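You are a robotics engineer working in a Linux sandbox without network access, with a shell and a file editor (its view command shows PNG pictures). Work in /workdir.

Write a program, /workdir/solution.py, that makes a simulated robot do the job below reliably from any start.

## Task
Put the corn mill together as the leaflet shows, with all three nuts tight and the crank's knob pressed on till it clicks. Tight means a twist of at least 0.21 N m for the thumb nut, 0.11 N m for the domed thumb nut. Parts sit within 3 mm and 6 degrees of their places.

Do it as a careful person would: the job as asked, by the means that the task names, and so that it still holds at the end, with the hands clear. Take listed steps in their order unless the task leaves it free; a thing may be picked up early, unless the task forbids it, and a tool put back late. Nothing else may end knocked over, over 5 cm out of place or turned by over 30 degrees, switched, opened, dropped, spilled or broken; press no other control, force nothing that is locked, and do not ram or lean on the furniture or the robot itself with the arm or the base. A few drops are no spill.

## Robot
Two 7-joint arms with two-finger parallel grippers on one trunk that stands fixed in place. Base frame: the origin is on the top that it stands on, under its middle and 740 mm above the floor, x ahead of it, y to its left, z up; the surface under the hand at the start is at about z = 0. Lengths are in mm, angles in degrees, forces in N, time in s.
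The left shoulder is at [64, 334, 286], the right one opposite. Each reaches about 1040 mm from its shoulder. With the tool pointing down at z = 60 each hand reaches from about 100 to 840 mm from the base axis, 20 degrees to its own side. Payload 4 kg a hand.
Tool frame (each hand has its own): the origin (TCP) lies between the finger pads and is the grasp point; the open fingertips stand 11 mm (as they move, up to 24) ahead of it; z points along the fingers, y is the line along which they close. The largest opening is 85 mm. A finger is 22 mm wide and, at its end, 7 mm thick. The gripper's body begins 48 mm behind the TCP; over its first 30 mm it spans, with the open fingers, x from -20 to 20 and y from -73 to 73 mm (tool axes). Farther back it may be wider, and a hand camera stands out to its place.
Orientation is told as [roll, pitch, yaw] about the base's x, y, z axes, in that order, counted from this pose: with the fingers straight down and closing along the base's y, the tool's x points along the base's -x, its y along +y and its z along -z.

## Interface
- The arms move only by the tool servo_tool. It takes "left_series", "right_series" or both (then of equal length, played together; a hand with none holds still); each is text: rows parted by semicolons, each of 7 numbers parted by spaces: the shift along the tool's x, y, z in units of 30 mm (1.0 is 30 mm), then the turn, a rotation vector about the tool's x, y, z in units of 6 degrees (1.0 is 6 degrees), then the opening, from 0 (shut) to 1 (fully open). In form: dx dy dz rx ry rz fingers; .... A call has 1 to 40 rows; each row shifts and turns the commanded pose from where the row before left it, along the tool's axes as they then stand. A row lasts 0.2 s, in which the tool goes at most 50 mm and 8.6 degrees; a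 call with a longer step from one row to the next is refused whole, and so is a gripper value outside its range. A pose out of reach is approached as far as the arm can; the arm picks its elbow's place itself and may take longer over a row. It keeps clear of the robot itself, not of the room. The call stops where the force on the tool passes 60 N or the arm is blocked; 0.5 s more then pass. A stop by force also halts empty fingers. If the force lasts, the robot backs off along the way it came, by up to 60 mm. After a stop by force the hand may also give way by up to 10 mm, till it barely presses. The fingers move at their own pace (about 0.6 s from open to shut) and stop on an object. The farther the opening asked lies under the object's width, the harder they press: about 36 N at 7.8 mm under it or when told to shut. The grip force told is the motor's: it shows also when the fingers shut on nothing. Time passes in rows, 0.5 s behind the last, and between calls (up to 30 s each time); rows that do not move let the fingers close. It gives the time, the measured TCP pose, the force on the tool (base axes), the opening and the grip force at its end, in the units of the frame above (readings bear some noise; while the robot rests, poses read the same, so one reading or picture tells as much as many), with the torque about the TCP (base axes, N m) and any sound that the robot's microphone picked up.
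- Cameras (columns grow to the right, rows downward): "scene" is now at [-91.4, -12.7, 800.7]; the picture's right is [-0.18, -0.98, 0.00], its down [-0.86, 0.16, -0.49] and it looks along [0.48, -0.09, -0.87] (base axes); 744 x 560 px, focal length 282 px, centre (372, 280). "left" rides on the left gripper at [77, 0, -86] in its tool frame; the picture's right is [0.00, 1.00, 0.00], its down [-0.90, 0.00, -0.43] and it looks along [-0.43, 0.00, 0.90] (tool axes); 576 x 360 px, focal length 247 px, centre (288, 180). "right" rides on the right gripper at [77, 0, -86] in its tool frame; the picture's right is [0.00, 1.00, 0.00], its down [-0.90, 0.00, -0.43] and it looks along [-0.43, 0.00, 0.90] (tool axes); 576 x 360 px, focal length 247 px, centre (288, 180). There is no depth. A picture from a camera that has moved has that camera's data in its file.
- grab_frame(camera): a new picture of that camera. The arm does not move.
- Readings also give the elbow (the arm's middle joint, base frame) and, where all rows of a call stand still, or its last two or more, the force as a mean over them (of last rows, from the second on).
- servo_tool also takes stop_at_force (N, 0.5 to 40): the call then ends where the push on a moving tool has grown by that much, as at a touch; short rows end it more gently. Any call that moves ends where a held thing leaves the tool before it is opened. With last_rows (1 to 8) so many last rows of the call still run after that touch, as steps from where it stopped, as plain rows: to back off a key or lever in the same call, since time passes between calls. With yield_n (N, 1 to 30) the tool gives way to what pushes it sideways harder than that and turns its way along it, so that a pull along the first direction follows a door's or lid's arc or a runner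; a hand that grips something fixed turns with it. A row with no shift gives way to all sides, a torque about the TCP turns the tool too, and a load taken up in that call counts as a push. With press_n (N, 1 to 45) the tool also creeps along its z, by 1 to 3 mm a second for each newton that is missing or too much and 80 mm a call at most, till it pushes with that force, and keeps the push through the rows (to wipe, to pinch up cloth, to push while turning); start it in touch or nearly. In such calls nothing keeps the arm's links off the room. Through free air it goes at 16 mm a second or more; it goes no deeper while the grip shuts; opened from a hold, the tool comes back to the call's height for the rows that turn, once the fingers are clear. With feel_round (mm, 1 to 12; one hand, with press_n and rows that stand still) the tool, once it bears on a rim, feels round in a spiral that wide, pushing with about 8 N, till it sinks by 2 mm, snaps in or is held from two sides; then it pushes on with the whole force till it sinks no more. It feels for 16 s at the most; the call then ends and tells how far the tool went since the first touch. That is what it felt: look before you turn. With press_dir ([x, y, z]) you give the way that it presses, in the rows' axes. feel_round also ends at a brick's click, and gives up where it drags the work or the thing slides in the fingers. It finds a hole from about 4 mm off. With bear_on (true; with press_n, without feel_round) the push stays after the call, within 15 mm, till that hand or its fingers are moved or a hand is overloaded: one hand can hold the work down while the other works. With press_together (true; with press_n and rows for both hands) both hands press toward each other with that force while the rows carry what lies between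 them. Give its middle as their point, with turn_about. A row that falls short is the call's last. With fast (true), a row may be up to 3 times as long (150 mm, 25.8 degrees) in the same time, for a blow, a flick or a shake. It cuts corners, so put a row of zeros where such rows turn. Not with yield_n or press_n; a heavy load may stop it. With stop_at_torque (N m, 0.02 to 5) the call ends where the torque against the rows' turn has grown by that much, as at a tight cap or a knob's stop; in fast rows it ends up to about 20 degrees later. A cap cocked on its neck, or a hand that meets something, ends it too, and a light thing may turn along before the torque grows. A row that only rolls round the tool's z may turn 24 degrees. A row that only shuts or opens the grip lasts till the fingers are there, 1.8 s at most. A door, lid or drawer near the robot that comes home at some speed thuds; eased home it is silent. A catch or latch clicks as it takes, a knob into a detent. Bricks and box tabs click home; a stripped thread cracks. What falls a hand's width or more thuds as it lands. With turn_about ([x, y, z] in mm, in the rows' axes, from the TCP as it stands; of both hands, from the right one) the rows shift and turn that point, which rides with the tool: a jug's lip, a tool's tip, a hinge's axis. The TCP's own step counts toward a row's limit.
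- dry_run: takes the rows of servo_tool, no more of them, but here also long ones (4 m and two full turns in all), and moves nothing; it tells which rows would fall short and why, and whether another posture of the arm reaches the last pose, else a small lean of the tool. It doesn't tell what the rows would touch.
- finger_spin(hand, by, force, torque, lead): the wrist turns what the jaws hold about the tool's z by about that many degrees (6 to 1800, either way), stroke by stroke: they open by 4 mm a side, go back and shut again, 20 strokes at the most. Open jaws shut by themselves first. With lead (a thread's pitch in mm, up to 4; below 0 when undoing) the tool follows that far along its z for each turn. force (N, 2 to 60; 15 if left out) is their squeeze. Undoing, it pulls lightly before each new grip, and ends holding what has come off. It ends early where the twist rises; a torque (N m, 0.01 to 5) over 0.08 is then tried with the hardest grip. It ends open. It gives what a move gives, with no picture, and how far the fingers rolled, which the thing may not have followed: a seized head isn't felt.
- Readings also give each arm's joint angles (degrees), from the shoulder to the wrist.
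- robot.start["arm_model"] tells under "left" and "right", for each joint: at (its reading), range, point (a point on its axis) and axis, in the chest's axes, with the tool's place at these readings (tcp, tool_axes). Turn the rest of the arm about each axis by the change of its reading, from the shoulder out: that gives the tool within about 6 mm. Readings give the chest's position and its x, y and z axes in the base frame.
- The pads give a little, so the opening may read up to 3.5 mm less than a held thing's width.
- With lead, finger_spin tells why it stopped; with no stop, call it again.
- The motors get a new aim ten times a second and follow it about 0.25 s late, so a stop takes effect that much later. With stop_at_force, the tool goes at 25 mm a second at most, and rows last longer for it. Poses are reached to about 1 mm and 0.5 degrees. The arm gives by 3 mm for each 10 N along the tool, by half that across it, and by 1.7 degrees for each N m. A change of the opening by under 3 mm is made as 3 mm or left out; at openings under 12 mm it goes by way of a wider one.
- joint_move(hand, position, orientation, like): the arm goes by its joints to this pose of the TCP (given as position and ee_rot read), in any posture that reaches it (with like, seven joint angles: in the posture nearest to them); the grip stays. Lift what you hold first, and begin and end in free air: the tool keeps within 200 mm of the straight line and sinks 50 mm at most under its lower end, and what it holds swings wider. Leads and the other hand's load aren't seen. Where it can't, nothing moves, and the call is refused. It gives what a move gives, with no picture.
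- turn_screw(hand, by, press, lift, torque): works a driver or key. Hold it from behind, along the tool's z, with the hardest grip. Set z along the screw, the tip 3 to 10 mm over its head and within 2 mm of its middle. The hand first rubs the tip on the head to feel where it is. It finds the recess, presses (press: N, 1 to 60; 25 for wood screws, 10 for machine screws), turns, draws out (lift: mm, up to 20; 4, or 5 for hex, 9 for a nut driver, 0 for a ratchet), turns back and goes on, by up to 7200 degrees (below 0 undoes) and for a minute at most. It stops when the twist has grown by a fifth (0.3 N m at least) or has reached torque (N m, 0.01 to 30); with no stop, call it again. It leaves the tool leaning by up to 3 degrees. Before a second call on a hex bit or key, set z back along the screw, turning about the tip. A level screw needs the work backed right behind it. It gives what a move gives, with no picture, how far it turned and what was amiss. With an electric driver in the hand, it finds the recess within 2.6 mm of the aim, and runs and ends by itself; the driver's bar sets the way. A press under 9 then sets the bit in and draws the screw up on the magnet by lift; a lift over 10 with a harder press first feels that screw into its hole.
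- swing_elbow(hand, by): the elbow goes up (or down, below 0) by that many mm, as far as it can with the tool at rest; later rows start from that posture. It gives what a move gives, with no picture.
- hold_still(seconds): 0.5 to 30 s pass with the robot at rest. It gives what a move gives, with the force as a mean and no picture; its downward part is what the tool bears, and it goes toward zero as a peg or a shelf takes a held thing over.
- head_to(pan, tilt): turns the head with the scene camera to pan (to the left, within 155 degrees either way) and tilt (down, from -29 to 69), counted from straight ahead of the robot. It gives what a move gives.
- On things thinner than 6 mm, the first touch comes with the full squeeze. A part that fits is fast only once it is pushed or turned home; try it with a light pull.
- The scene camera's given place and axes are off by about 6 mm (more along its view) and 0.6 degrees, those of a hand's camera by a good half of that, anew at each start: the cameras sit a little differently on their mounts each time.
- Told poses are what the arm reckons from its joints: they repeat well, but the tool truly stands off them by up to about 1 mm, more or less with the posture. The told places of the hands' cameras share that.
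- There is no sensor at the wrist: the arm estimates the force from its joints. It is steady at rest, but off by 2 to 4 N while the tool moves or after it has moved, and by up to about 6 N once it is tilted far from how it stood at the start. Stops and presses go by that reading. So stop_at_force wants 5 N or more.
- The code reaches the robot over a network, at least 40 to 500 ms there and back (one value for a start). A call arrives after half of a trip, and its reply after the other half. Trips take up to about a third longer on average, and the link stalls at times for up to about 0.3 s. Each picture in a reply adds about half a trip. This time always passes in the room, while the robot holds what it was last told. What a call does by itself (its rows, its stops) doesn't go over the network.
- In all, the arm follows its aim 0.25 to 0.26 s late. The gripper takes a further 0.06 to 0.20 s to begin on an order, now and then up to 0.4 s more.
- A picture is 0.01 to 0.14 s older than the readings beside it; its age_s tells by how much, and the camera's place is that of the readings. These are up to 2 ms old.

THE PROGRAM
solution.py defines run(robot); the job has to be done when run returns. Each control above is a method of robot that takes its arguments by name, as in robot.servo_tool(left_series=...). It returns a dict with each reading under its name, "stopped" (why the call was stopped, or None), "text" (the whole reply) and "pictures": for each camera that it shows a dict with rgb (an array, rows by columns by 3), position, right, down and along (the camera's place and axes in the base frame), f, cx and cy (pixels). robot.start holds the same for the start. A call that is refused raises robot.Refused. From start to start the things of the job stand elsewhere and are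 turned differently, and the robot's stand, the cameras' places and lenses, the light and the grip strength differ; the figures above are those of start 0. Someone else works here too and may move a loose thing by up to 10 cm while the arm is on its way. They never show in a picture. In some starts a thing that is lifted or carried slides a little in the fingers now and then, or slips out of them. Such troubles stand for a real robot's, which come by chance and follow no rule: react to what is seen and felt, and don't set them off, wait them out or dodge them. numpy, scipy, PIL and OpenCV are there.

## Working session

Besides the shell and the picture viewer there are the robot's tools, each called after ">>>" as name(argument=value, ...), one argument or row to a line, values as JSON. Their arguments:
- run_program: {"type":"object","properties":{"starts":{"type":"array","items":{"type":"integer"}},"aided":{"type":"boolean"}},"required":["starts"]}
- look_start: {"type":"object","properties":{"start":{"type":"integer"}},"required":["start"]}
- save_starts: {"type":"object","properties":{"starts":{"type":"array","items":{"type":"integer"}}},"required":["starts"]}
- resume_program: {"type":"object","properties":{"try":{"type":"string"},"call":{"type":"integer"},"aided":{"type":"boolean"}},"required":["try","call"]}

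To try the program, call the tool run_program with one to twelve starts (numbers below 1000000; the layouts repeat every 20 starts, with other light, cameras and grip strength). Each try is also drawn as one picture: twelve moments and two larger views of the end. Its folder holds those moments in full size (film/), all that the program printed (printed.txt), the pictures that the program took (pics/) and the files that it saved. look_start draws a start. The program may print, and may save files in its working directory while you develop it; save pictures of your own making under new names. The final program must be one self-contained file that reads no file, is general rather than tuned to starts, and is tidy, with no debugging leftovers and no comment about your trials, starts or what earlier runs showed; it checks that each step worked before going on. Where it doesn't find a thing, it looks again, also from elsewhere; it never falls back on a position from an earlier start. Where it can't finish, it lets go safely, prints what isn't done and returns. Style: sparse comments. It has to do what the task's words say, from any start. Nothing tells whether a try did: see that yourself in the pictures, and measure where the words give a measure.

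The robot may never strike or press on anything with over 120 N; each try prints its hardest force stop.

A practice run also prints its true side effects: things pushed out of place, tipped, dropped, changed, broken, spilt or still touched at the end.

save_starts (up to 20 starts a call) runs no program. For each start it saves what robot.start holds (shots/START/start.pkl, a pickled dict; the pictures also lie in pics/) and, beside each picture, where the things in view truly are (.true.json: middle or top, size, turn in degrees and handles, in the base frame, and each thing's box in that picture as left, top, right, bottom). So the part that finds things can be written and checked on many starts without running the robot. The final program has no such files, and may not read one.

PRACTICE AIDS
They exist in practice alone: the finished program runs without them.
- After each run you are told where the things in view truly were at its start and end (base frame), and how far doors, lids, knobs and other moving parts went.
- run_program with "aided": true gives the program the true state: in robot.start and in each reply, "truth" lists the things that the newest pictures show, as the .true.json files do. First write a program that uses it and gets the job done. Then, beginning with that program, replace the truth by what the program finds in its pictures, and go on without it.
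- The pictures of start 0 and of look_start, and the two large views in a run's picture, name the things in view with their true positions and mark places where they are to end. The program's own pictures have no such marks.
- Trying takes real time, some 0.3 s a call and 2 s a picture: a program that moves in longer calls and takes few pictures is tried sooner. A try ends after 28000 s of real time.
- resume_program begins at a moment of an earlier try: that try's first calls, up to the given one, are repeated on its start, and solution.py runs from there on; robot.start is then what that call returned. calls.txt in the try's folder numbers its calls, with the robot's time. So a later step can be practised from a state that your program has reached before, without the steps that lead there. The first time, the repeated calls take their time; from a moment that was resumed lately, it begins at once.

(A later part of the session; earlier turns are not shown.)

```bash
cd /workdir; cat src/l_steps.py; cat dev/harness.py dev/run_dev.py dev/build.py dev/dry.py dev/fake.py dev/logs.py
```

```text
# ---------------------------------------------------------------- the job

class Step:
    """A part, its seat on the case, and how far above the seat its way in begins. Nuts have a thread and a torque."""

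    def __init__(self, model, x, y, z, entry, pitch=None, torque=None):
        self.model, self.seat, self.entry, self.pitch, self.torque = model, shift(x, y, z), entry, pitch, torque


STEPS = (Step(DRAWER, 0, -21.3, 12, 20), Step(RING_BURR, 0, 0, 74, 8), Step(SPINDLE, 0, 0, 61, 21),
         Step(CONE_BURR, 0, 0, 84, 130), Step(HOPPER, 0, 0, 93, 120),
         Step(SLEEVE, POST_X, 0, 74, 103), Step(SLEEVE, -POST_X, 0, 74, 103),
         Step(BRIDGE, 0, 0, 150, 63), Step(BUSH, 0, 0, 150, 63),
         Step(THUMB_NUT, POST_X, 0, 162, 15, 1.25, 0.32), Step(THUMB_NUT, -POST_X, 0, 162, 15, 1.25, 0.32),
         Step(SETTING_RING, 0, 0, 174, 39), Step(CRANK, 0, 0, 190, 23),
         Step(DOMED_NUT, 0, 0, 201, 12, 1.0, 0.18), Step(KNOB, PIN_X, 0, 201, 21))
THREAD = 8.0  # a nut takes hold this far above its seat


class Job(Hands):
    def part_for(self, step):
        """The part that is on its seat already, else the one in a hand, else a loose one."""
        parts = [thing for thing in self.room.things if thing.model is step.model]
        seated = [thing for thing in parts if thing.root is self.case]
        here = [thing for thing in seated if step.model is DRAWER
                or np.linalg.norm((thing.T - self.case.T @ step.seat)[:2, 3]) < 30]
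        free = sorted((thing for thing in parts if thing not in seated), key=lambda thing: thing.base not in self.arms)
        if self.case.lost or not here + free:
            raise Trouble(f'the {(CASE if self.case.lost else step.model).name} is not to be found')
        return (here + free)[0]

    def fetch(self, thing, seat, entry, arms=None, choice=None):
        """Gives the arm that then holds the thing."""
        arms, choice = arms or self.arms, choice or GRIPS[thing.model]
        if thing.base in self.arms and (thing.base not in arms or thing.base.grip not in choice):
            self.put_back(thing.base)
        if thing.base not in self.arms:
            goal = self.case.T @ seat
            self.take(thing, self.prepare(thing, goal, self.head_room(goal, entry), arms, choice))
        return thing.base

    def height_of(self, thing, seat, view, top):
        """How far above its seat the picture has a part of the mill, and how well it fits there."""
        self.scout.confirm(self.case, view)
        kept = thing.own
        found = fit_along(thing, view, self.room.things, lambda z: raised(seat, z), np.arange(-1.0, top))
        thing.own = kept
        note('height', thing.name, *found)
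        return found

    def put_on(self, step, thing):
        arm = self.fetch(thing, step.seat, step.entry)
        self.insert(arm, self.case, step.seat, step.entry)
        self.let_go(arm, self.case, step.seat, max(step.entry + 30, 80))
        self.height_of(thing, step.seat, self.room.look(arm), 12)

    def slide_in(self, step, drawer):
        if drawer.base is not self.case:
            if drawer.base is None:
                self.clear_lane(drawer)
            self.feed(drawer, step)
        self.push_home(drawer, step.seat)

    def clear_lane(self, drawer):
        for _ in range(6):
            others = [thing for thing in self.room.loose if thing is not drawer
                      and LANE.distance(apply(inverse(self.case.T), thing.hull)).min() < 3]
            if not others:
                return
            if not any(self.set_aside(thing) for thing in others):
                break
        raise NoWay('the way of the drawer cannot be cleared')

    def feed(self, drawer, step):
        """Slides the drawer in as far as the fingers allow."""
        out = shift(0, -114, 2.5) @ step.seat
        arm = self.fetch(drawer, out, step.entry)
        arm.go(self.line_up(arm, self.case, out, step.entry), step=4, stop_at_force=10)
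        tool = self.aim(arm, self.case, out)
        across, inward = self.case.T[:3, 0], self.case.T[:3, 1]
        for side, up in (0, 0), (0, 1.5), (0, -2), (1.5, 0), (-1.5, 0):
            mouth = shift(*side * across + up * Z) @ tool
            arm.go(mouth)
            if not arm.line(shift(*inward * 22) @ mouth, step=2.5, stop_at_force=6):
                break
        else:
            arm.line(tool)
            raise Trouble('the drawer does not enter')
        arm.line(shift(*inward * 84) @ raised(tool, -1), step=4, stop_at_force=8)
        left = (inverse(self.case.T @ step.seat) @ drawer.T)[1, 3]
        if left < -45:
            arm.line(tool, step=10)
            raise Trouble('the drawer jams')
        self.let_go(arm, self.case, shift(y=left) @ step.seat, 80)

    def drawer_gap(self, drawer, seat, view):
        """How far the drawer stands out."""
        self.scout.confirm(self.case, view)
        gap, score = fit_along(drawer, view, self.room.things, lambda y: shift(y=-y) @ seat, np.arange(-1, 60, 1.5))
        note('drawer', gap, score)
        return gap

    def push_home(self, drawer, seat):
        """Pushes the drawer by its knob, with the fingers shut."""
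        pushes = [Grip((0, -76 - 8, 23), 0, bite(8, tilt), yaw, tilt).T for yaw in (90, -90) for tilt in (0, 15, -15)]
        cost, arm, push = min(((sum(strain(arm, self.case.T @ T @ push, 90, hand_spheres(0), [drawer]) for T in (drawer.own, seat))
                                + 10 * abs(push[1, 2]), arm, push) for arm in self.arms for push in pushes), key=first)
        if cost == np.inf:
            raise NoWay('the drawer is out of reach')
        arm.travel(raised(drawer.T @ push, 90), [drawer.T @ push])
        arm.fingers(60)
        gap = self.drawer_gap(drawer, seat, self.room.look(arm))
        start, inward = drawer.T @ push, self.case.T[:3, 1]
        arm.fingers(0)
        arm.go(raised(start, 90), raised(start, 30), step=20)
        arm.go(start, step=4, stop_at_force=10)
        arm.line(shift(*inward * max(gap - 2, 0)) @ start, step=4, stop_at_force=12)
        arm.line(shift(*inward * (gap + 13)) @ start, step=1.5, stop_at_force=5)
        note('pushed', arm.reply['stopped'], (arm.T - start)[:3, 3] @ inward - gap, arm.force)
        arm.go(shift(*inward * -10) @ arm.aim, step=5)
        arm.go(raised(arm.aim, 90), step=25)
        arm.fingers(60)
        if self.drawer_gap(drawer, seat, self.room.look(arm)) > 2:
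            raise Trouble('the drawer is not home')
        drawer.own = seat

    def screw_on(self, step, nut):
        arms, upright, stop = self.arms, [grip for grip in GRIPS[nut.model] if grip.tilt == 0], None
        if nut.model is DOMED_NUT:
            stops = plan_crank_stop(self.arms, self.room.the(CRANK), self.case.T @ step.seat @ upright[0].T)
            if not stops:
                raise NoWay('no hand can hold the crank')
            _, holder, stop = stops[0]
            arms, stop = [holder.twin], inverse(self.room.the(CRANK).T) @ stop
            note('stop', holder.name, stops[0][0], stop[:3, 2], stop[:3, 0])
        start = raised(step.seat, THREAD)
        if nut.base is self.case:
            plan = min(ways_to_take(nut, arms, upright), key=lambda plan: plan.cost, default=None)
            if plan is None:
                raise NoWay(f'the {nut.name} is out of reach')
            arm, arm.grip = plan.arm, plan.grip
        else:
            arm, plan = self.fetch(nut, start, step.entry - THREAD, arms, upright), None
        if stop is not None:
            self.hold_crank(arm.twin, stop)
        if plan:
            self.reach_for(nut, plan)
        else:
            self.insert(arm, self.case, start, step.entry - THREAD)
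            arm.load, nut.base, nut.own = None, self.case, start
        self.tighten(arm, nut, step)
        arm.fingers(arm.grip.wide)
        arm.go(raised(arm.aim, 80), step=15)
        self.height_of(nut, step.seat, self.room.look(arm), 12)
        if stop is not None:
            arm.twin.fingers(38)
            self.withdraw()

    def hold_crank(self, arm, stop):
        """Forks the crank's end, or the spindle would turn along with the nut."""
        crank = self.room.the(CRANK)
        arm.travel(raised(crank.T @ stop, 60), [crank.T @ stop])
        arm.fingers(40)
        view, level = self.room.look(arm), crank.own
        self.scout.confirm(self.case, view)
        crank.own = level @ turn(Y, 7)  # till the nut is tight, it hangs
        self.find_crank(view)
        crank.own = crank.own @ turn(Y, -7)
        arm.go(raised(crank.T @ stop, 60))
        arm.go(crank.T @ stop, step=4, stop_at_force=10)
        arm.fingers(25)
        arm.busy = True

    def tighten(self, arm, nut, step):
        for _ in range(6):
            reply = arm.call('finger_spin', hand=arm.name, by=1800, lead=step.pitch, torque=step.torque)
            arm.aim, arm.opening = arm.T, arm.gap / FULL_GAP
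            note('spin', (inverse(self.case.T @ step.seat @ arm.grip.T) @ arm.T)[:3, 3], arm.force, arm.torque)
            height, score = self.height_of(nut, step.seat, self.room.look(arm), 12)
            if 'torque asked for' in (reply['stopped'] or ''):
                nut.own = step.seat
                return
        raise Trouble(f'the {nut.name} does not get tight')

    def press_on(self, step, knob):
        crank = self.room.the(CRANK)
        seat = shift(PIN_X, 0, 11)
        arm = self.fetch(knob, crank.own @ seat, step.entry)
        tool = self.line_up(arm, crank, seat, step.entry)
        arm.line(tool, step=2, stop_at_force=6)
        note('knob on', arm.T[:3, 3] - tool[:3, 3], arm.force)
        for push in 10, 18, 26, 34:
            text = arm.press(push, [arm.aim] * 8)
            note('press knob', push, arm.T[:3, 3] - tool[:3, 3], arm.force)
            if 'click' in text:
                break
        self.let_go(arm, crank, seat, 80)
        self.room.look(arm)

    def do(self, step):
        """Does one step, with a few more tries if it goes wrong."""
        action = {DRAWER: self.slide_in, KNOB: self.press_on}.get(step.model, self.screw_on if step.pitch else self.put_on)
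        for attempt in range(6):
            try:
                if attempt:
                    self.withdraw()
                if any(thing.lost for thing in self.room.inventory if thing.model is not LEAFLET):
                    self.scout.search()
                for arm in self.arms:
                    if arm.load and (arm.load.model is not step.model or attempt % 2 == 0):
                        self.put_back(arm)
                return action(step, self.part_for(step))
            except Trouble as trouble:
                print(f'{step.model.name}: {trouble}')
                note('TROUBLE', str(trouble))
        raise Trouble(f'the {step.model.name} could not be fitted')

    def leave(self):
        """Puts down what is held and draws the arms in."""
        self.withdraw()
        for arm in self.arms:
            if arm.load:
                self.put_back(arm)
        for arm in self.arms:
            arm.park()

import pickle, base64, traceback, time, io
np.set_printoptions(precision=2, suppress=True, linewidth=170)
LOG, JOB = [], []
NOTES = open('notes.txt', 'w') if __name__ != '__main__' else None
def note(*a):
    print('[%d %.0fs]' % (len(LOG) + BASE, next((e['reply']['time'] for e in LOG[::-1] if 'time' in e['reply']), 0)), *[round(float(x), 2) if isinstance(x, (float, np.floating)) else x[:70] if isinstance(x, str) and x.startswith('stopped') else x for x in a], file=NOTES, flush=True)
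def pack(r):
    return dict(r, pictures={k: dict(p, rgb=cv2.imencode('.png', p['rgb'])[1]) for k, p in (r.get('pictures') or {}).items()})
class Tap:
    def __init__(self, robot, start):
        self._r, self.start, self.Refused = robot, start, robot.Refused
    def __getattr__(self, name):
        def f(**k):
            t0, st = time.time(), JOB and state_of(JOB[0], -1)
            try: r = getattr(self._r, name)(**k)
            except self.Refused as e:
                note('REFUSED', name, str(e)[:300]); REFUSED.append(len(LOG)); raise
            LOG.append(dict(tool=name, args=k, reply=pack(r), state=st, wall=(t0, time.time())))
            if SINK: pickle.dump(LOG[-1], SINK); SINK.flush(); LOG[-1] = dict(reply={k: r[k] for k in ('time', 'truth') if k in r})
            extra = [l for l in r.get('text', '').split('\n') if not l.startswith(('time', 'left_', 'right_', 'chest', 'head', 'left j', 'right j')) and 'by as much as was asked' not in l]
            if extra and name != 'grab_frame': note('   >>', name, ' | '.join(extra)[:500])
            return r
        return f
REFUSED, SINK = [], open('calls.pkl', 'wb') if __name__ != '__main__' else None
def state_of(job, step):
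    th = job.room.inventory
    def base(t): return None if t.base is None else th.index(t.base) if t.base in th else t.base.name
    def grip(a): return next(((m.name, G.index(a.grip)) for m, G in GRIPS.items() if a.grip in G), None)
    return dict(step=step, call=len(LOG) + BASE, table=job.room.table, floor=job.room.floor, things=[(t.name, t.own, base(t), t.lost) for t in th],
                arms=[(a.camera, a.aim, a.opening, grip(a), a.busy) for a in job.arms])
def restore(job, st, now):
    room = job.room
    models = {m.name: m for m in globals().values() if isinstance(m, Model)}
    room.table, room.floor = st['table'], st.get('floor', 100.)
    if room.table is not None:
        cells = apply(room.table, list(itertools.product(range(-385, 386, 22), range(-583, 584, 22), [10])))
        job.scout.cells = cells[room.fixed_distance(cells) > 10]
    room.inventory = [Thing(models[n], T, None, bool(lost and lost[0])) for n, T, b, *lost in st['things']]
    for t, (n, T, b, *_) in zip(room.inventory, st['things']):
        if b is not None: t.base = room.inventory[b] if isinstance(b, int) else job.arms[b == 'right']
        if t.model is CASE: job.case = t
    for a, (c, aim, o, *more) in zip(job.arms, st['arms']):
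        if 'left_position' in now: a.read(now)
        a.camera, a.aim, a.opening = c, aim, o
        a.load = next((t for t in room.inventory if t.base is a), None)
        if more: a.grip, a.busy = more[0] and GRIPS[models[more[0][0]]][more[0][1]], more[1]

def run(robot):
    first_ = STATE['start'] if STATE else robot.start
    tap, states = Tap(robot, first_), []
    def save(): pickle.dump(dict(start=first_, now=robot.start, states=states, state=STATE), open('log.pkl', 'wb'))
    try:
        job = Job(tap); JOB.append(job)
        if STATE: restore(job, STATE, robot.start)
        else: job.scout.survey()
        for i, step in enumerate(STEPS):
            if (STATE['step'] if STATE else 0) <= i and i in LAST:
                job.arms[0].rest()
                states.append(state_of(job, i)); note('=== step', i); save()
                job.do(step)
        job.arms[0].rest()
        states.append(state_of(job, max(LAST) + 1)); note('=== end')
        job.leave(); job.room.look()
    except Exception:
        note(traceback.format_exc()[-1500:]); print(traceback.format_exc()[-150:])
    finally:
        save()
"""build.py runner last [run step]"""
import sys,glob,pickle,base64,zlib,numpy as np
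s=''.join(open(f).read() for f in sorted(glob.glob('/workdir/src/*.py')))+open('/workdir/dev/harness.py').read()
s+='LAST = %s\n'%sys.argv[2]
if len(sys.argv)>3:
    d=pickle.load(open(f'/workdir/runs/{sys.argv[3]}/log.pkl','rb'))
    st=dict([x for x in d['states'] if x['step']==int(sys.argv[4])][-1]); st['start']={k:v for k,v in d['start'].items() if k not in('truth','text')}
    st['start']['pictures']={k:dict(p,rgb=p['rgb'] if k=='scene' else p['rgb']*0) for k,p in st['start']['pictures'].items()}
    s+='import zlib\nSTATE = pickle.loads(zlib.decompress(base64.b64decode(%r)))\nBASE = STATE["call"]\n'%base64.b64encode(zlib.compress(pickle.dumps(st)))
    print('resume at call',st['call'],glob.glob(f'/workdir/runs/{sys.argv[3]}*'))
else: s+='STATE, BASE = None, 0\n'
s+=open(f'/workdir/dev/run_{sys.argv[1]}.py').read()
open('/workdir/solution.py','w').write(s); compile(s,'s','exec')
"""Runs the whole job on a kinematic stand-in with perfect vision: python dev/dry.py layouts..."""
exec(open('/workdir/dev/fake.py').read())
import traceback
LAY=pickle.load(open('/workdir/dev/layouts.pkl','rb'))
OUT=[]
def note(*a):
    if a[0] in('set aside','TROUBLE','stop'): OUT.append('<%s>'%' '.join(str(np.round(x,1)) if not isinstance(x,str) else x for x in a))
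    if a[0]=='reach for': OUT.append('%s:%s%d/%d'%(a[1][:5],a[2][0],a[3],a[4]))
def fit_in_hand(load,view): return .7
def fit_along(thing,view,others,place,values):
    if thing.model is DRAWER:
        thing.n=getattr(thing,'n',0)+1
        v=0 if thing.n%2==0 else -(thing.own[1,3]+21.3)
    else: v=0
    thing.own=place(v); return v,.7
Scout.confirm=lambda *a,**k:None
Scout.glance=lambda *a,**k:None
Room.look=lambda *a,**k:None
class Dry(Sim):
    calls=0; travel=0; width=0
    def joint_move(self,hand,position,orientation,like):
        self.calls+=1; self.travel+=np.abs(np.array(like)-self.now[hand+'_joint angles']).max(); return Sim.joint_move(self,hand,position,orientation,like)
    def servo_tool(self,**k):
        if 'press_n' in k: return dict(self.reply(),text='click')
        r=Sim.servo_tool(self,**k)
        for n in('left','right'):
            if self.now[n+'_joint angles'] is None: raise RuntimeError('out of reach')
            if self.now[n+'_finger_gap']==0: self.now[n+'_finger_gap']=self.width.get(n,0)
        return self.reply()
    def finger_spin(self,**k): return dict(self.reply(),stopped='torque asked for')
def make(s):
    sim=Dry(s); sim.width={}; job=Job(sim); room=job.room
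    room.table=find_table(View(sim.start['pictures']['scene'])); room.floor=100.
    cells=apply(room.table,list(itertools.product(range(-385,386,22),range(-583,584,22),[10]))); job.scout.cells=cells[room.fixed_distance(cells)>10]
    for t in LAY[s]:
        m=globals()[NAMES[t['name']]]; T=true_pose(t)
        if m is SPINDLE: m,T=HOLDER,raised(T,-8)
        th=next(x for x in room.inventory if x.model is m and x.lost); th.own,th.lost=T,False
    lf=room.the(LEAFLET); lf.own=find_leaflet(View(sim.start['pictures']['scene']),room); lf.lost=False
    reach=job.reach_for
    def reach_for(thing,plan): sim.width[plan.arm.name]=plan.grip.width; reach(thing,plan)
    job.reach_for=reach_for
    return sim,job
if __name__=='__main__':
  for s in map(int,sys.argv[1:]):
    sim,job=make(s); OUT.clear(); t0=time.time()
    miss=[t.name for t in job.room.inventory if t.lost]
    job.scout.search=lambda:None
    try:
        for a in job.arms: a.park()
        for step in STEPS:
            if step.model.name in miss: continue
            job.do(step)
        job.leave()
    except Exception: OUT.append(traceback.format_exc()[-900:])
    print(s,miss,'%.0fs'%(time.time()-t0),sim.calls,int(sim.travel),' '.join(OUT),flush=True)
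"""A kinematic stand-in for the robot, to catch plain errors before a real try."""
exec(open('/workdir/dev/data.py').read())
class Sim:
    class Refused(Exception): pass
    def __init__(self,s):
        self.start,self.truth=shot(s); self.now={k:v for k,v in self.start.items() if k!='pictures'}; self.t=0
        self.chain={n:Chain(self.start['arm_model'][n],np.array(self.start['chest position'])) for n in('left','right')}
    def T(self,n): return pose(Rotation.from_euler('xyz',self.now[n+'_ee_rot'],degrees=True).as_matrix()@FINGERS_DOWN,self.now[n+'_position'])
    def set(self,n,T,q):
        self.now[n+'_position']=T[:3,3]; self.now[n+'_ee_rot']=Rotation.from_matrix(T[:3,:3]@FINGERS_DOWN).as_euler('xyz',degrees=True); self.now[n+'_joint angles']=q
    def reply(self): return dict(self.now,stopped=None,text='')
    def joint_move(self,hand,position,orientation,like):
        self.set(hand,pose(Rotation.from_euler('xyz',orientation,degrees=True).as_matrix()@FINGERS_DOWN,position),like); return self.reply()
    def hold_still(self,seconds): return self.reply()
    def servo_tool(self,**k):
        for n in('left','right'):
            for row in k.get(n+'_series','').split(';'):
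                if row:
                    v=np.array(row.split(),float); T=self.T(n)@shift(*v[:3]*30)@turn(v[3:6],6)
                    self.set(n,T,self.chain[n].refine(T,self.now[n+'_joint angles'])); self.now[n+'_finger_gap']=v[6]*FULL_GAP
        return self.reply()
    def grab_frame(self,camera): return dict(pictures=self.start['pictures'])
exec(open('/workdir/dev/data.py').read())
exec(open('/workdir/dev/harness.py').read()); BASE=0
import os
def load_calls(dir,d):
    if 'log' in d: return d['log']
    log=[]
    with open(dir+'/calls.pkl','rb') as f:
        while True:
            try: log.append(pickle.load(f))
            except (EOFError,pickle.UnpicklingError): return log
class Run:
    def __init__(self,name):
        self.dir=sorted(glob.glob(f'/workdir/runs/{name}*'))[0]
        self.d=pickle.load(open(self.dir+'/log.pkl','rb')); self.log=load_calls(self.dir,self.d)
        self.base=self.d['state']['call'] if self.d.get('state') else 0
        r=Fake(); r.start=self.d['start']; self.job=Job(r); self.room=self.job.room
    def looks(self): return [i+1+self.base for i,e in enumerate(self.log) if e['tool']=='grab_frame']
    def state(self,call,after=False):
        i=call-1-self.base; e=self.log[i]
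        now=next((x['reply'] for x in self.log[i::-1] if 'left_position' in x['reply']),self.d['now'])
        st=(self.log[min(i+1,len(self.log)-1)] if after else e).get('state') or [s for s in self.d['states'] if s['call']<=call or s is self.d['states'][0]][-1]
        restore(self.job,st,now); self.truth=e['reply'].get('truth') or []
        return e
    def at(self,call,after=False):
        """restores the state before the given grab_frame call (or after its fits); gives its view"""
        e=self.state(call,after)
        name=e['args']['camera']; arm={a.name:a for a in self.job.arms}.get(name)
        p=e['reply']['pictures'][name]
        if p['rgb'].ndim<3: p=dict(p,rgb=cv2.imdecode(p['rgb'],1))
        return self.room.view(p,arm)
    def thing(self,name,k=0): return [t for t in self.room.inventory if t.name==name][k]
```

```bash
cd /workdir; ls runs/014_start1; n=$(grep -n "=== step 9" runs/014_start1/notes.txt | cut -d: -f1); sed -n "$n,\$p" runs/014_start1/notes.txt | grep -v glance | cut -c1-330 | head -120
```

```text
calls.pkl
calls.txt
film
film.png
log.pkl
notes.txt
pics
printed.txt
solution.py
[286 559s] === step 9
[286 559s] reach for thumb nut left 0 1.54
[290 565s] confirm thumb nut 0.61 1.0 [-0.18 -1.16  0.  ] -0.0
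[290 565s] rivals [0.58 0.31]
[292 567s] confirm thumb nut 0.75 1.0 [-0.35  0.09  0.  ] -0.0
[295 572s] gripped 29.6 29.2 42.4 [-0.9  0.4  0.5]
[296 572s] in hand 0.61 [-0.31  0.08  0.17] -0.3 0.63 [-1.37  0.1   1.56] -1.08
[301 580s] in hand 0.57 [-0.49  0.06  0.71] 1.46 0.67 [-1.38 -0.    2.09] 2.19
[301 580s] confirm case 0.67 0.35 [0.75 0.83 0.  ] -0.0
[303 582s] in hand 0.53 [ 0.28 -0.08  0.15] -0.19 0.54 [-2.67 -0.15  3.05] -3.63
[303 582s] confirm case 0.61 0.36 [-0.16 -0.12  0.  ] -0.07
[305 586s] sink None [-0.35 -0.17 -1.31] [ 0.9 -0.5  2.3]
[306 588s] press [-0.35 -0.17 -1.41] [0.1 0.9 6.9]
[307 649s]    >> finger_spin fingers rolled: 890.0 | strokes: 6
[307 649s] spin [ 0.49 -1.54 -3.59] [-0.8  1.2 -0.4] [-0.13 -0.13 -0.1 ]
[308 649s] confirm case 0.64 0.55 [ 0.39 -1.54  0.  ] -0.06
[308 649s] height thumb nut 2.95 0.65
[309 721s]    >> finger_spin fingers rolled: 900.0 | strokes: 6
[309 721s] spin [-0.11  1.03  0.91] [-0.3  2.1  0.8] [-0.35 -0.01 -0.08]
[310 721s] confirm case 0.61 0.56 [-0.06  0.12  0.  ] -0.01
[310 721s] height thumb nut -0.09 0.6
[311 770s]    >> finger_spin fingers rolled: 373.0 | strokes: 5 | stopped: the twist at the wrist rose to the torque asked for
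[311 770s] spin [0.31 0.32 1.91] [0.2 1.7 0.7] [-0.21  0.14 -0.12]
[312 770s] confirm case 0.63 0.19 [0.43 1.09 0.  ] 0.03
[312 770s] height thumb nut -0.93 0.62
[315 773s] confirm case 0.68 0.28 [-0.24  0.67  0.  ] -0.01
[315 773s] height thumb nut -2.42 0.54
[316 775s] === step 10
[316 775s] reach for thumb nut left 0 4.06
[320 785s] confirm thumb nut 0.65 1.0 [-0.22 -1.02  0.  ] -0.0
[320 785s] rivals [0.61 0.3 ]
[322 787s] confirm thumb nut 0.79 1.0 [0.11 0.01 0.  ] 0.0
[325 791s] gripped 29.6 29.2 40.8 [-1.2  0.6  2.1]
[326 791s] in hand 0.76 [-0.09 -0.06 -0.09] 0.18 0.77 [ 0.06 -0.06 -0.24] 0.35
[331 800s] in hand 0.65 [-0.39 -0.09  0.45] 0.92 0.68 [-0.77 -0.11  1.29] 1.75
[331 800s] confirm case 0.73 0.18 [-0.46 -1.04  0.  ] 0.04
[333 802s] in hand 0.58 [ 0.34 -0.04  0.22] 0.25 0.57 [-2.16 -0.07  2.7 ] -2.98
[333 802s] confirm case 0.75 0.12 [-0.04 -0.3   0.  ] -0.01
[335 805s] sink None [-0.86 -0.33 -0.86] [-3.3  2.   4.1]
[336 807s] press [-0.86 -0.33 -0.86] [-3.6  2.9  6.8]
[337 872s]    >> finger_spin fingers rolled: 980.0 | strokes: 6
[337 872s] spin [-0.42 -0.98 -2.99] [-0.3  1.7  0.1] [-0.29 -0.06 -0.13]
[338 872s] confirm case 0.63 0.48 [-0.24 -1.16  0.  ] 0.02
[338 872s] height thumb nut 2.87 0.66
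[339 945s]    >> finger_spin fingers rolled: 900.0 | strokes: 6
[339 945s] spin [-0.81  0.57  1.11] [-1.4  0.7  1.7] [ 0.02 -0.15 -0.08]
[340 945s] confirm case 0.63 0.47 [-0.44 -0.17  0.  ] 0.03
[340 945s] height thumb nut -0.42 0.55
[341 984s]    >> finger_spin fingers rolled: 295.0 | strokes: 4 | stopped: the twist at the wrist rose to the torque asked for
[341 984s] spin [-1.59  0.29  2.01] [-0.9  1.3  0.4] [-0.09 -0.18 -0.11]
[342 984s] confirm case 0.61 0.42 [1.55 0.94 0.  ] 0.0
[342 984s] height thumb nut -0.48 0.5
[345 987s] confirm case 0.6 0.43 [ 0.07 -0.18  0.  ] 0.01
[345 987s] height thumb nut 0.26 0.59
[346 988s] === step 11
[346 988s] reach for setting ring right 0 3.23
[349 996s] confirm setting ring 0.82 1.0 [-0.42 -1.09  0.  ] 0.0
[349 996s] rivals [0.3  0.38]
[351 998s] confirm setting ring 0.73 1.0 [0.25 0.24 0.  ] -0.0
[354 1003s] gripped 34.0 33.3 42.0 [ 1.  -0.5  2.3]
[355 1003s] in hand 0.67 [-0.31  0.02  0.3 ] 0.01 0.71 [-0.77  0.    0.82] -0.29
[360 1013s] in hand 0.72 [-0.21 -0.05  0.19] -0.29 0.64 [ 0.18 -0.06 -0.09] 2.59
[360 1013s] confirm case 0.71 0.56 [-0.42  0.25  0.  ] 0.12
[362 1015s] in hand 0.71 [-0.03  0.01  0.05] -0.16 0.65 [ 0.32 -0.02 -0.21] 3.05
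[362 1015s] confirm case 0.71 0.54 [-0.09  0.09  0.  ] -0.02
[364 1020s] sink stopped in row 16 (right hand): the force on the tool changed by as mu [-0.28  0.2  -0.24] [0.1 0.3 2.9]
[365 1022s] press [-0.18  0.3  -0.34] [-0.6 -0.5  7.2]
[365 1022s] let go setting ring [-0.07  0.29 -0.34] [-0.6 -0.5  7.2]
[369 1026s] confirm case 0.73 0.57 [-0.13 -0.15  0.  ] -0.01
[369 1026s] height setting ring -0.75 0.83
[370 1028s] === step 12
[370 1028s] reach for crank right 0 1.45
[373 1033s] confirm crank 0.64 1.0 [-0.16 -1.79  0.  ] 0.52
[373 1033s] rivals [0.46]
[375 1035s] confirm crank 0.6 1.0 [-0.3   0.01  0.  ] 0.07
[378 1040s] gripped 14.1 13.8 42.1 [ 1.1 -0.1  1.8]
[379 1040s] in hand 0.68 [ 0.41 -0.09 -0.75] -0.53 0.68 [ 0.54 -0.07 -0.86] -0.24
[384 1050s] in hand 0.72 [-0.28 -0.01  0.25] -0.14 0.72 [-0.37 -0.01  0.35] -0.22
[384 1050s] confirm case 0.73 0.33 [-0.35 -0.31  0.  ] -0.02
[386 1052s] in hand 0.72 [-0.07 -0.05  0.03] -0.1 0.71 [-0.08 -0.05  0.04] -0.11
[386 1052s] confirm case 0.77 0.34 [0.27 0.25 0.  ] -0.04
[388 1056s] sink None [-0.06  0.12  0.39] [ 0.4 -0.8  6.1]
[389 1058s] press [0.04 0.22 0.39] [ 0.5 -0.7  6.5]
[389 1058s] let go crank [0.03 0.21 0.49] [ 0.5 -0.7  6.5]
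[393 1062s] confirm case 0.73 0.35 [-0.01  0.22  0.  ] 0.06
[393 1062s] height crank 0.96 0.48
[394 1064s] === step 13
[394 1064s] stop left 28.08 [-0.68 -0.18 -0.71] [ 0.68  0.18 -0.71]
[394 1064s] set aside domed nut [ 332.57 -411.18    0.  ]
[394 1064s] reach for domed nut right 15 9.8
[397 1072s] confirm domed nut 0.56 1.0 [-1.13 -0.54  0.  ] -0.0
[397 1072s] rivals []
[399 1074s] confirm domed nut 0.7 1.0 [0.05 0.43 0.  ] -0.0
[402 1079s] gripped 24.9 24.9 41.2 [1.  0.4 1.5]
[403 1079s] in hand 0.7 [ 0.1  -0.04  0.04] 0.08 0.63 [ 4.27  0.02 -3.95] 11.46
[407 1084s] in hand 0.8 [ 0.01  0.01 -0.  ] -0.15 0.8 [-1.48  0.01  0.5 ] -8.95
[409 1090s] let go domed nut [0.   0.   0.02] [ 0.3 -1.   2.6]
[412 1094s] reach for domed nut right 0 9.42
[415 1099s] confirm domed nut 0.85 1.0 [ 0.4  -0.44  0.  ] 0.0
[415 1099s] rivals []
[417 1101s] confirm domed nut 0.75 1.0 [ 0.06 -0.27  0.  ] 0.0
[420 1105s] gripped 24.9 24.9 42.0 [ 0.4 -0.5  2.2]
[421 1105s] in hand 0.67 [ 0.43  0.08 -0.11] -0.04 0.68 [ 1.21  0.06 -0.7 ] 2.49
[426 1117s] confirm case 0.66 0.13 [3.15 1.56 0.  ] -0.79
[426 1117s] crank -0.96 0.38
[431 1131s] in hand 0.73 [ 0.31 -0.04 -0.17] -0.06 0.77 [ 1.12 -0.09 -3.87] -18.1
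[431 1131s] confirm case 0.82 0.25 [-0.34 -0.25  0.  ] 0.03
[433 1133s] in hand 0.75 [ 0.2  -0.08 -0.19] -0.08 0.81 [-0.14 -0.08 -0.91] -8.5
[433 1133s] confirm case 0.82 0.24 [0.01 0.   0.  ] -0.02
[435 1136s] sink None [0.83 0.12 0.98] [-0.4 -1.4  6.2]
[436 1138s] press [0.83 0.42 0.98] [-0.5 -1.5  9.1]
[437 1198s]    >> finger_spin fingers rolled: 820.0 | strokes: 6
[437 1198s] spin [-0.21  1.29 -7.3 ] [-1.2 -1.   0.1] [ 0.1  -0.26 -0.09]
[438 1198s] confirm case 0.82 0.23 [-0.17  0.01  0.  ] -0.03
[438 1198s] height domed nut 7.49 0.73
[439 1270s]    >> finger_spin fingers rolled: 890.0 | strokes: 6
[439 1270s] spin [ 0.55  1.03 -5.4 ] [-0.3 -0.8  1.2] [ 0.18 -0.11 -0.19]
[440 1270s] confirm case 0.85 0.25 [0.19 0.36 0.  ] -0.06
[440 1270s] height domed nut 4.61 0.45
[441 1323s]    >> finger_spin fingers rolled: 457.0 | strokes: 5 | stopped: the twist at the wrist rose to the torque asked for
```

```bash
cd /workdir; ls; ls *.png | head -40; for s in 0 3 6 7; do echo == $s; n=$(grep -n "=== step 14" runs/014_start$s/notes.txt | cut -d: -f1); sed -n "$n,\$p" runs/014_start$s/notes.txt | grep -v glance | cut -c1-260 | head -40; done
```

```text
dev
m.png
m0.png
m1.png
pics
runs
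shots
show2.py
show_truth.py
solution.py
src
start0
m.png
m0.png
m1.png
== 0
[567 1726s] === step 14
[567 1726s] reach for knob left 70 9.09
[572 1742s] confirm knob 0.85 1.0 [-0.19  0.81  0.  ] 0.01
[572 1742s] rivals [0.33]
[574 1745s] confirm knob 0.76 1.0 [ 0.36 -0.07  0.  ] 0.08
[577 1751s] gripped 31.6 31.8 35.6 [ 0.4 -1.2  2.2]
[578 1751s] in hand 0.75 [0.19 0.08 0.6 ] -1.38 0.79 [0.14 0.09 0.96] -2.84
[583 1763s] in hand 0.7 [ 0.1  -0.02  0.04] -0.87 0.7 [-1.79  0.01  2.72] -5.49
[583 1763s] confirm case 0.0 0.0 [-0.07 -0.15  0.  ] 0.01
[583 1763s] crank -3.44 0.32
[583 1763s] crank -3.39 0.31
[585 1768s] in hand 0.71 [ 0.01 -0.    0.02] -0.42 0.71 [ 0.02 -0.    0.01] -0.58
[585 1768s] confirm case 0.0 0.0 [-0.09 -0.1   0.  ] 0.01
[585 1768s] crank -3.45 0.33
[585 1768s] crank -3.38 0.33
[587 1776s] knob on [-0.98  0.01 13.89] [-1.4 -4.7  5.1]
[588 1779s] press knob 10 [-1.38  0.31 11.89] [-3.2 -3.5  9.5]
[589 1781s] press knob 18 [-2.48 -0.19  9.49] [-5.2 -2.9 16.9]
[590 1784s] press knob 26 [-1.48 -0.69  0.69] [-4.8 -2.8 25.5]
[591 1786s] press knob 34 [-1.68 -1.19 -5.81] [-5.3 -2.3 30.2]
[591 1786s] let go knob [ 1.19  2.57 -5.5 ] [-5.3 -2.3 30.2]
[596 1793s] === end
== 3
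[470 1374s] === step 14
[470 1374s] reach for knob left 70 11.24
[474 1390s] confirm knob 0.83 1.0 [ 1.38 -1.93  0.  ] 0.1
[474 1390s] rivals [0.34]
[476 1392s] confirm knob 0.8 1.0 [0.07 0.24 0.  ] 0.03
[479 1396s] gripped 31.6 31.8 27.0 [ 0.5 -0.5 -0.2]
[480 1396s] in hand 0.82 [ 0.32 -0.01  0.48] -1.01 0.82 [ 0.32 -0.01  0.5 ] -1.18
[485 1407s] in hand 0.6 [-0.47 -0.05  0.68] -0.47 0.6 [-0.66 -0.04  1.04] -0.6
[485 1407s] confirm case 0.0 0.0 [ 0.02 -0.05  0.  ] 0.0
[485 1407s] crank -0.43 0.33
[485 1407s] crank -0.43 0.33
[487 1411s] in hand 0.65 [-0.2  -0.07  0.32] -0.11 0.66 [-3.24 -0.03  4.76] -6.84
[487 1411s] confirm case 0.0 0.0 [ 0.01 -0.14  0.  ] 0.0
[487 1411s] crank -1.55 0.28
[487 1411s] crank -1.53 0.28
[489 1418s] knob on [ 0.33 -0.76 15.3 ] [ 1.1 -0.7  0.2]
[490 1421s] press knob 10 [-0.07 -0.96 11.7 ] [ 1.2 -2.2  8.3]
[491 1423s] press knob 18 [1.63 1.14 3.8 ] [ 2.8  2.7 15.9]
[492 1425s] press knob 26 [  1.23   1.74 -10.3 ] [ 3.   2.5 20.1]
[493 1427s] TROUBLE the knob slipped out of the fingers
[498 1438s] swept 71 1 3.0
[498 1438s] still lost ['knob']
[509 1459s] swept 366 4 0.88
[514 1466s] still lost ['knob']
[530 1518s] swept 932 7 39.75
[534 1524s] still lost ['knob']
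[545 1579s] swept 74 3 17.5
[550 1591s] still lost ['knob']
[566 1650s] swept 257 5 18.0
[570 1654s] still lost ['knob']
[570 1654s] TROUBLE the knob is not to be found
[572 1670s] swept 71 1 3.0
[572 1670s] still lost ['knob']
[579 1680s] swept 366 3 4.0
[583 1685s] still lost ['knob']
[606 1742s] swept 881 9 39.5
[611 1753s] still lost ['knob']
[621 1795s] swept 94 4 10.0
[625 1804s] still lost ['knob']
[636 1847s] swept 279 5 31.0
== 6
[459 1349s] === step 14
[459 1349s] reach for knob left 83 21.97
[463 1367s] confirm knob 0.75 1.0 [ 1.6  -0.24  0.  ] -0.49
[463 1367s] rivals [0.39]
[465 1369s] confirm knob 0.72 1.0 [0.3  0.63 0.  ] -0.07
[468 1374s] gripped 31.6 31.8 28.9 [-0.1  0.9 -1.2]
[469 1374s] in hand 0.68 [0.09 0.04 0.49] -0.61 0.69 [0.   0.04 0.68] -0.75
[475 1394s] in hand 0.73 [-0.21  0.   -0.53] 1.46 0.74 [-0.32 -0.   -0.42] 1.87
[475 1394s] confirm case 0.0 0.0 [0. 0. 0.] 0.0
[475 1394s] crank -6.96 0.34
[475 1394s] crank -7.11 0.34
[477 1399s] in hand 0.73 [-0.04 -0.01  0.01] 0.31 0.73 [-0.11 -0.01  0.12] 0.42
[477 1399s] confirm case 0.0 0.0 [0. 0. 0.] 0.0
[477 1399s] crank 1.69 0.3
[477 1399s] crank 131.71 0.24
[479 1408s] knob on [-0.08 -0.52 -0.21] [ 0.5  0.8 -2. ]
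[480 1410s] press knob 10 [-0.58 -2.82 -5.51] [-0.1 -2.5  8.9]
[481 1412s]    >> servo_tool heard: snap
[481 1412s] press knob 18 [ -0.38  -4.22 -11.01] [ 1.3 -6.2 17. ]
[482 1414s] press knob 26 [ -0.18  -4.72 -21.31] [ 0.5 -8.  21.9]
[483 1416s] TROUBLE the knob slipped out of the fingers
[488 1431s] swept 71 1 0.5
[488 1431s] still lost ['knob']
[496 1446s] swept 337 3 3.0
[496 1446s] still lost ['knob']
[508 1470s] swept 865 6 47.5
[508 1470s] found knob 0.48 [-70.94 -55.55  15.27] 0.12 [(0.2, 'knob', 889), (0.16, 'knob', 885)]
[508 1470s] still lost []
[508 1470s] reach for knob left -60 25.27
[513 1490s] confirm knob 0.16 1.0 [-0.27  0.46  0.  ] 0.09
[513 1490s] TROUBLE the knob is not where it was
[517 1496s] swept 36 1 0.0
[517 1496s] still lost ['knob']
[521 1507s] swept 217 1 13.0
[521 1507s] still lost ['knob']
[542 1559s] swept 1220 9 51.5
[542 1559s] still lost ['knob']
[554 1592s] swept 126 5 17.0
[559 1607s] still lost ['knob']
[578 1667s] swept 238 6 19.5
== 7
[524 1685s] === step 14
[524 1685s] reach for knob right -30 8.03
[528 1697s] confirm knob 0.75 1.0 [0.27 1.64 0.  ] 0.13
[528 1697s] rivals [0.27]
[530 1699s] confirm knob 0.63 1.0 [-0.59 -0.82  0.  ] -0.1
[533 1706s] gripped 32.0 31.8 27.5 [-1.6  1.9  0. ]
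[534 1706s] in hand 0.53 [-0.72 -0.1   0.42] 0.21 0.71 [-3.95 -0.09  1.88] -3.03
[538 1716s] in hand 0.48 [ 0.13 -0.07 -0.44] -0.15 0.71 [ 5.49 -0.15 -0.9 ] 6.61
[538 1716s] confirm case 0.7 0.15 [0.4  1.78 0.  ] -0.35
[538 1716s] crank 19.84 0.14
[538 1716s] crank 50.96 0.22
[540 1721s] in hand 0.78 [0.3  0.12 0.04] 0.23 0.69 [-6.2   0.03 -3.55] -11.94
[540 1721s] confirm case 0.86 0.22 [ 0.41 -0.17  0.  ] 0.03
[540 1721s] crank 10.15 0.24
[540 1721s] crank 52.47 0.22
[542 1728s] knob on [ 0.1  -0.73 16.04] [-1.2  2.1  0.9]
[543 1730s] press knob 10 [ 2.    0.47 13.24] [ 0.2 -0.5  8.3]
[544 1732s] press knob 18 [2.3  2.77 6.64] [-0.3  2.5 14.9]
[545 1735s] press knob 26 [ -0.4   -0.43 -30.76] [-1.4  1.9  0.1]
[546 1738s] press knob 34 [  1.1    0.67 -46.06] [-5.2 -2.9 33.8]
[546 1738s] let go knob [  1.27   1.59 -45.94] [-5.2 -2.9 33.8]
[551 1745s] === end
```

```bash
cd /workdir; n=$(grep -n "=== step 13" runs/014_start1/notes.txt | cut -d: -f1); sed -n "$n,\$p" runs/014_start1/notes.txt | grep -v glance | cut -c1-330 | tail -36; cat runs/014_start1/printed.txt; ls runs/014_start1/film; ls pics | head
```

```text
[437 1198s] spin [-0.21  1.29 -7.3 ] [-1.2 -1.   0.1] [ 0.1  -0.26 -0.09]
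[438 1198s] confirm case 0.82 0.23 [-0.17  0.01  0.  ] -0.03
[438 1198s] height domed nut 7.49 0.73
[439 1270s]    >> finger_spin fingers rolled: 890.0 | strokes: 6
[439 1270s] spin [ 0.55  1.03 -5.4 ] [-0.3 -0.8  1.2] [ 0.18 -0.11 -0.19]
[440 1270s] confirm case 0.85 0.25 [0.19 0.36 0.  ] -0.06
[440 1270s] height domed nut 4.61 0.45
[441 1323s]    >> finger_spin fingers rolled: 457.0 | strokes: 5 | stopped: the twist at the wrist rose to the torque asked for
[441 1323s] spin [-0.4   0.41 -3.8 ] [-0.3 -0.1  1.2] [ 0.1  0.  -0.2]
[442 1323s] confirm case 0.85 0.11 [ 0.4 -0.4  0. ] 0.03
[442 1323s] height domed nut 2.79 0.58
[445 1327s] confirm case 0.73 0.22 [ 0.23 -0.53  0.  ] 0.01
[445 1327s] height domed nut 3.86 0.41
[449 1335s] === step 14
[449 1335s] reach for knob right -30 8.57
[452 1340s] confirm knob 0.68 1.0 [-0.76 -2.98  0.  ] 0.23
[452 1340s] rivals [0.28]
[454 1342s] confirm knob 0.53 1.0 [0.85 2.39 0.  ] -0.5
[457 1347s] gripped 31.2 31.8 41.5 [ 1.8 -1.6  1.6]
[458 1347s] in hand 0.79 [-0.5  -0.16  0.32] -0.05 0.69 [ 2.52 -0.19  3.17] 7.72
[464 1362s] in hand 0.72 [0.13 0.01 0.55] 0.04 0.82 [0.74 0.05 1.9 ] 2.2
[464 1362s] confirm case 0.87 0.12 [0.09 0.37 0.  ] 0.01
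[464 1362s] crank 14.8 0.09
[464 1362s] crank -34.31 0.12
[466 1366s] in hand 0.83 [-0.36  0.02  0.35] -0.05 0.77 [-0.85  0.04  1.  ] -0.18
[466 1366s] confirm case 0.88 0.12 [0.2  0.58 0.  ] 0.01
[466 1366s] crank -20.46 0.21
[466 1366s] crank -22.14 0.24
[468 1373s] knob on [0.52 0.12 3.5 ] [-0.7 -2.   2.8]
[469 1375s] press knob 10 [1.42 0.22 1.9 ] [ 0.6 -1.3  9.7]
[470 1377s] press knob 18 [ 2.92  0.32 -1.1 ] [ 0.8 -1.6 17.5]
[471 1380s] press knob 26 [ 4.52  0.02 -5.4 ] [ 1.8  0.4 22. ]
[472 1382s]    >> servo_tool heard: snap
[472 1382s] press knob 34 [  6.32   0.72 -19.4 ] [ 2.9 -0.3 26.8]
[472 1382s] let go knob [  7.63  -1.34 -19.2 ] [ 2.9 -0.3 26.8]
[477 1388s] === end
00_0s.png
01_29s.png
02_70s.png
03_132s.png
04_194s.png
05_273s.png
06_346s.png
07_482s.png
08_770s.png
09_1049s.png
10_1270s.png
11_1392s.png
```

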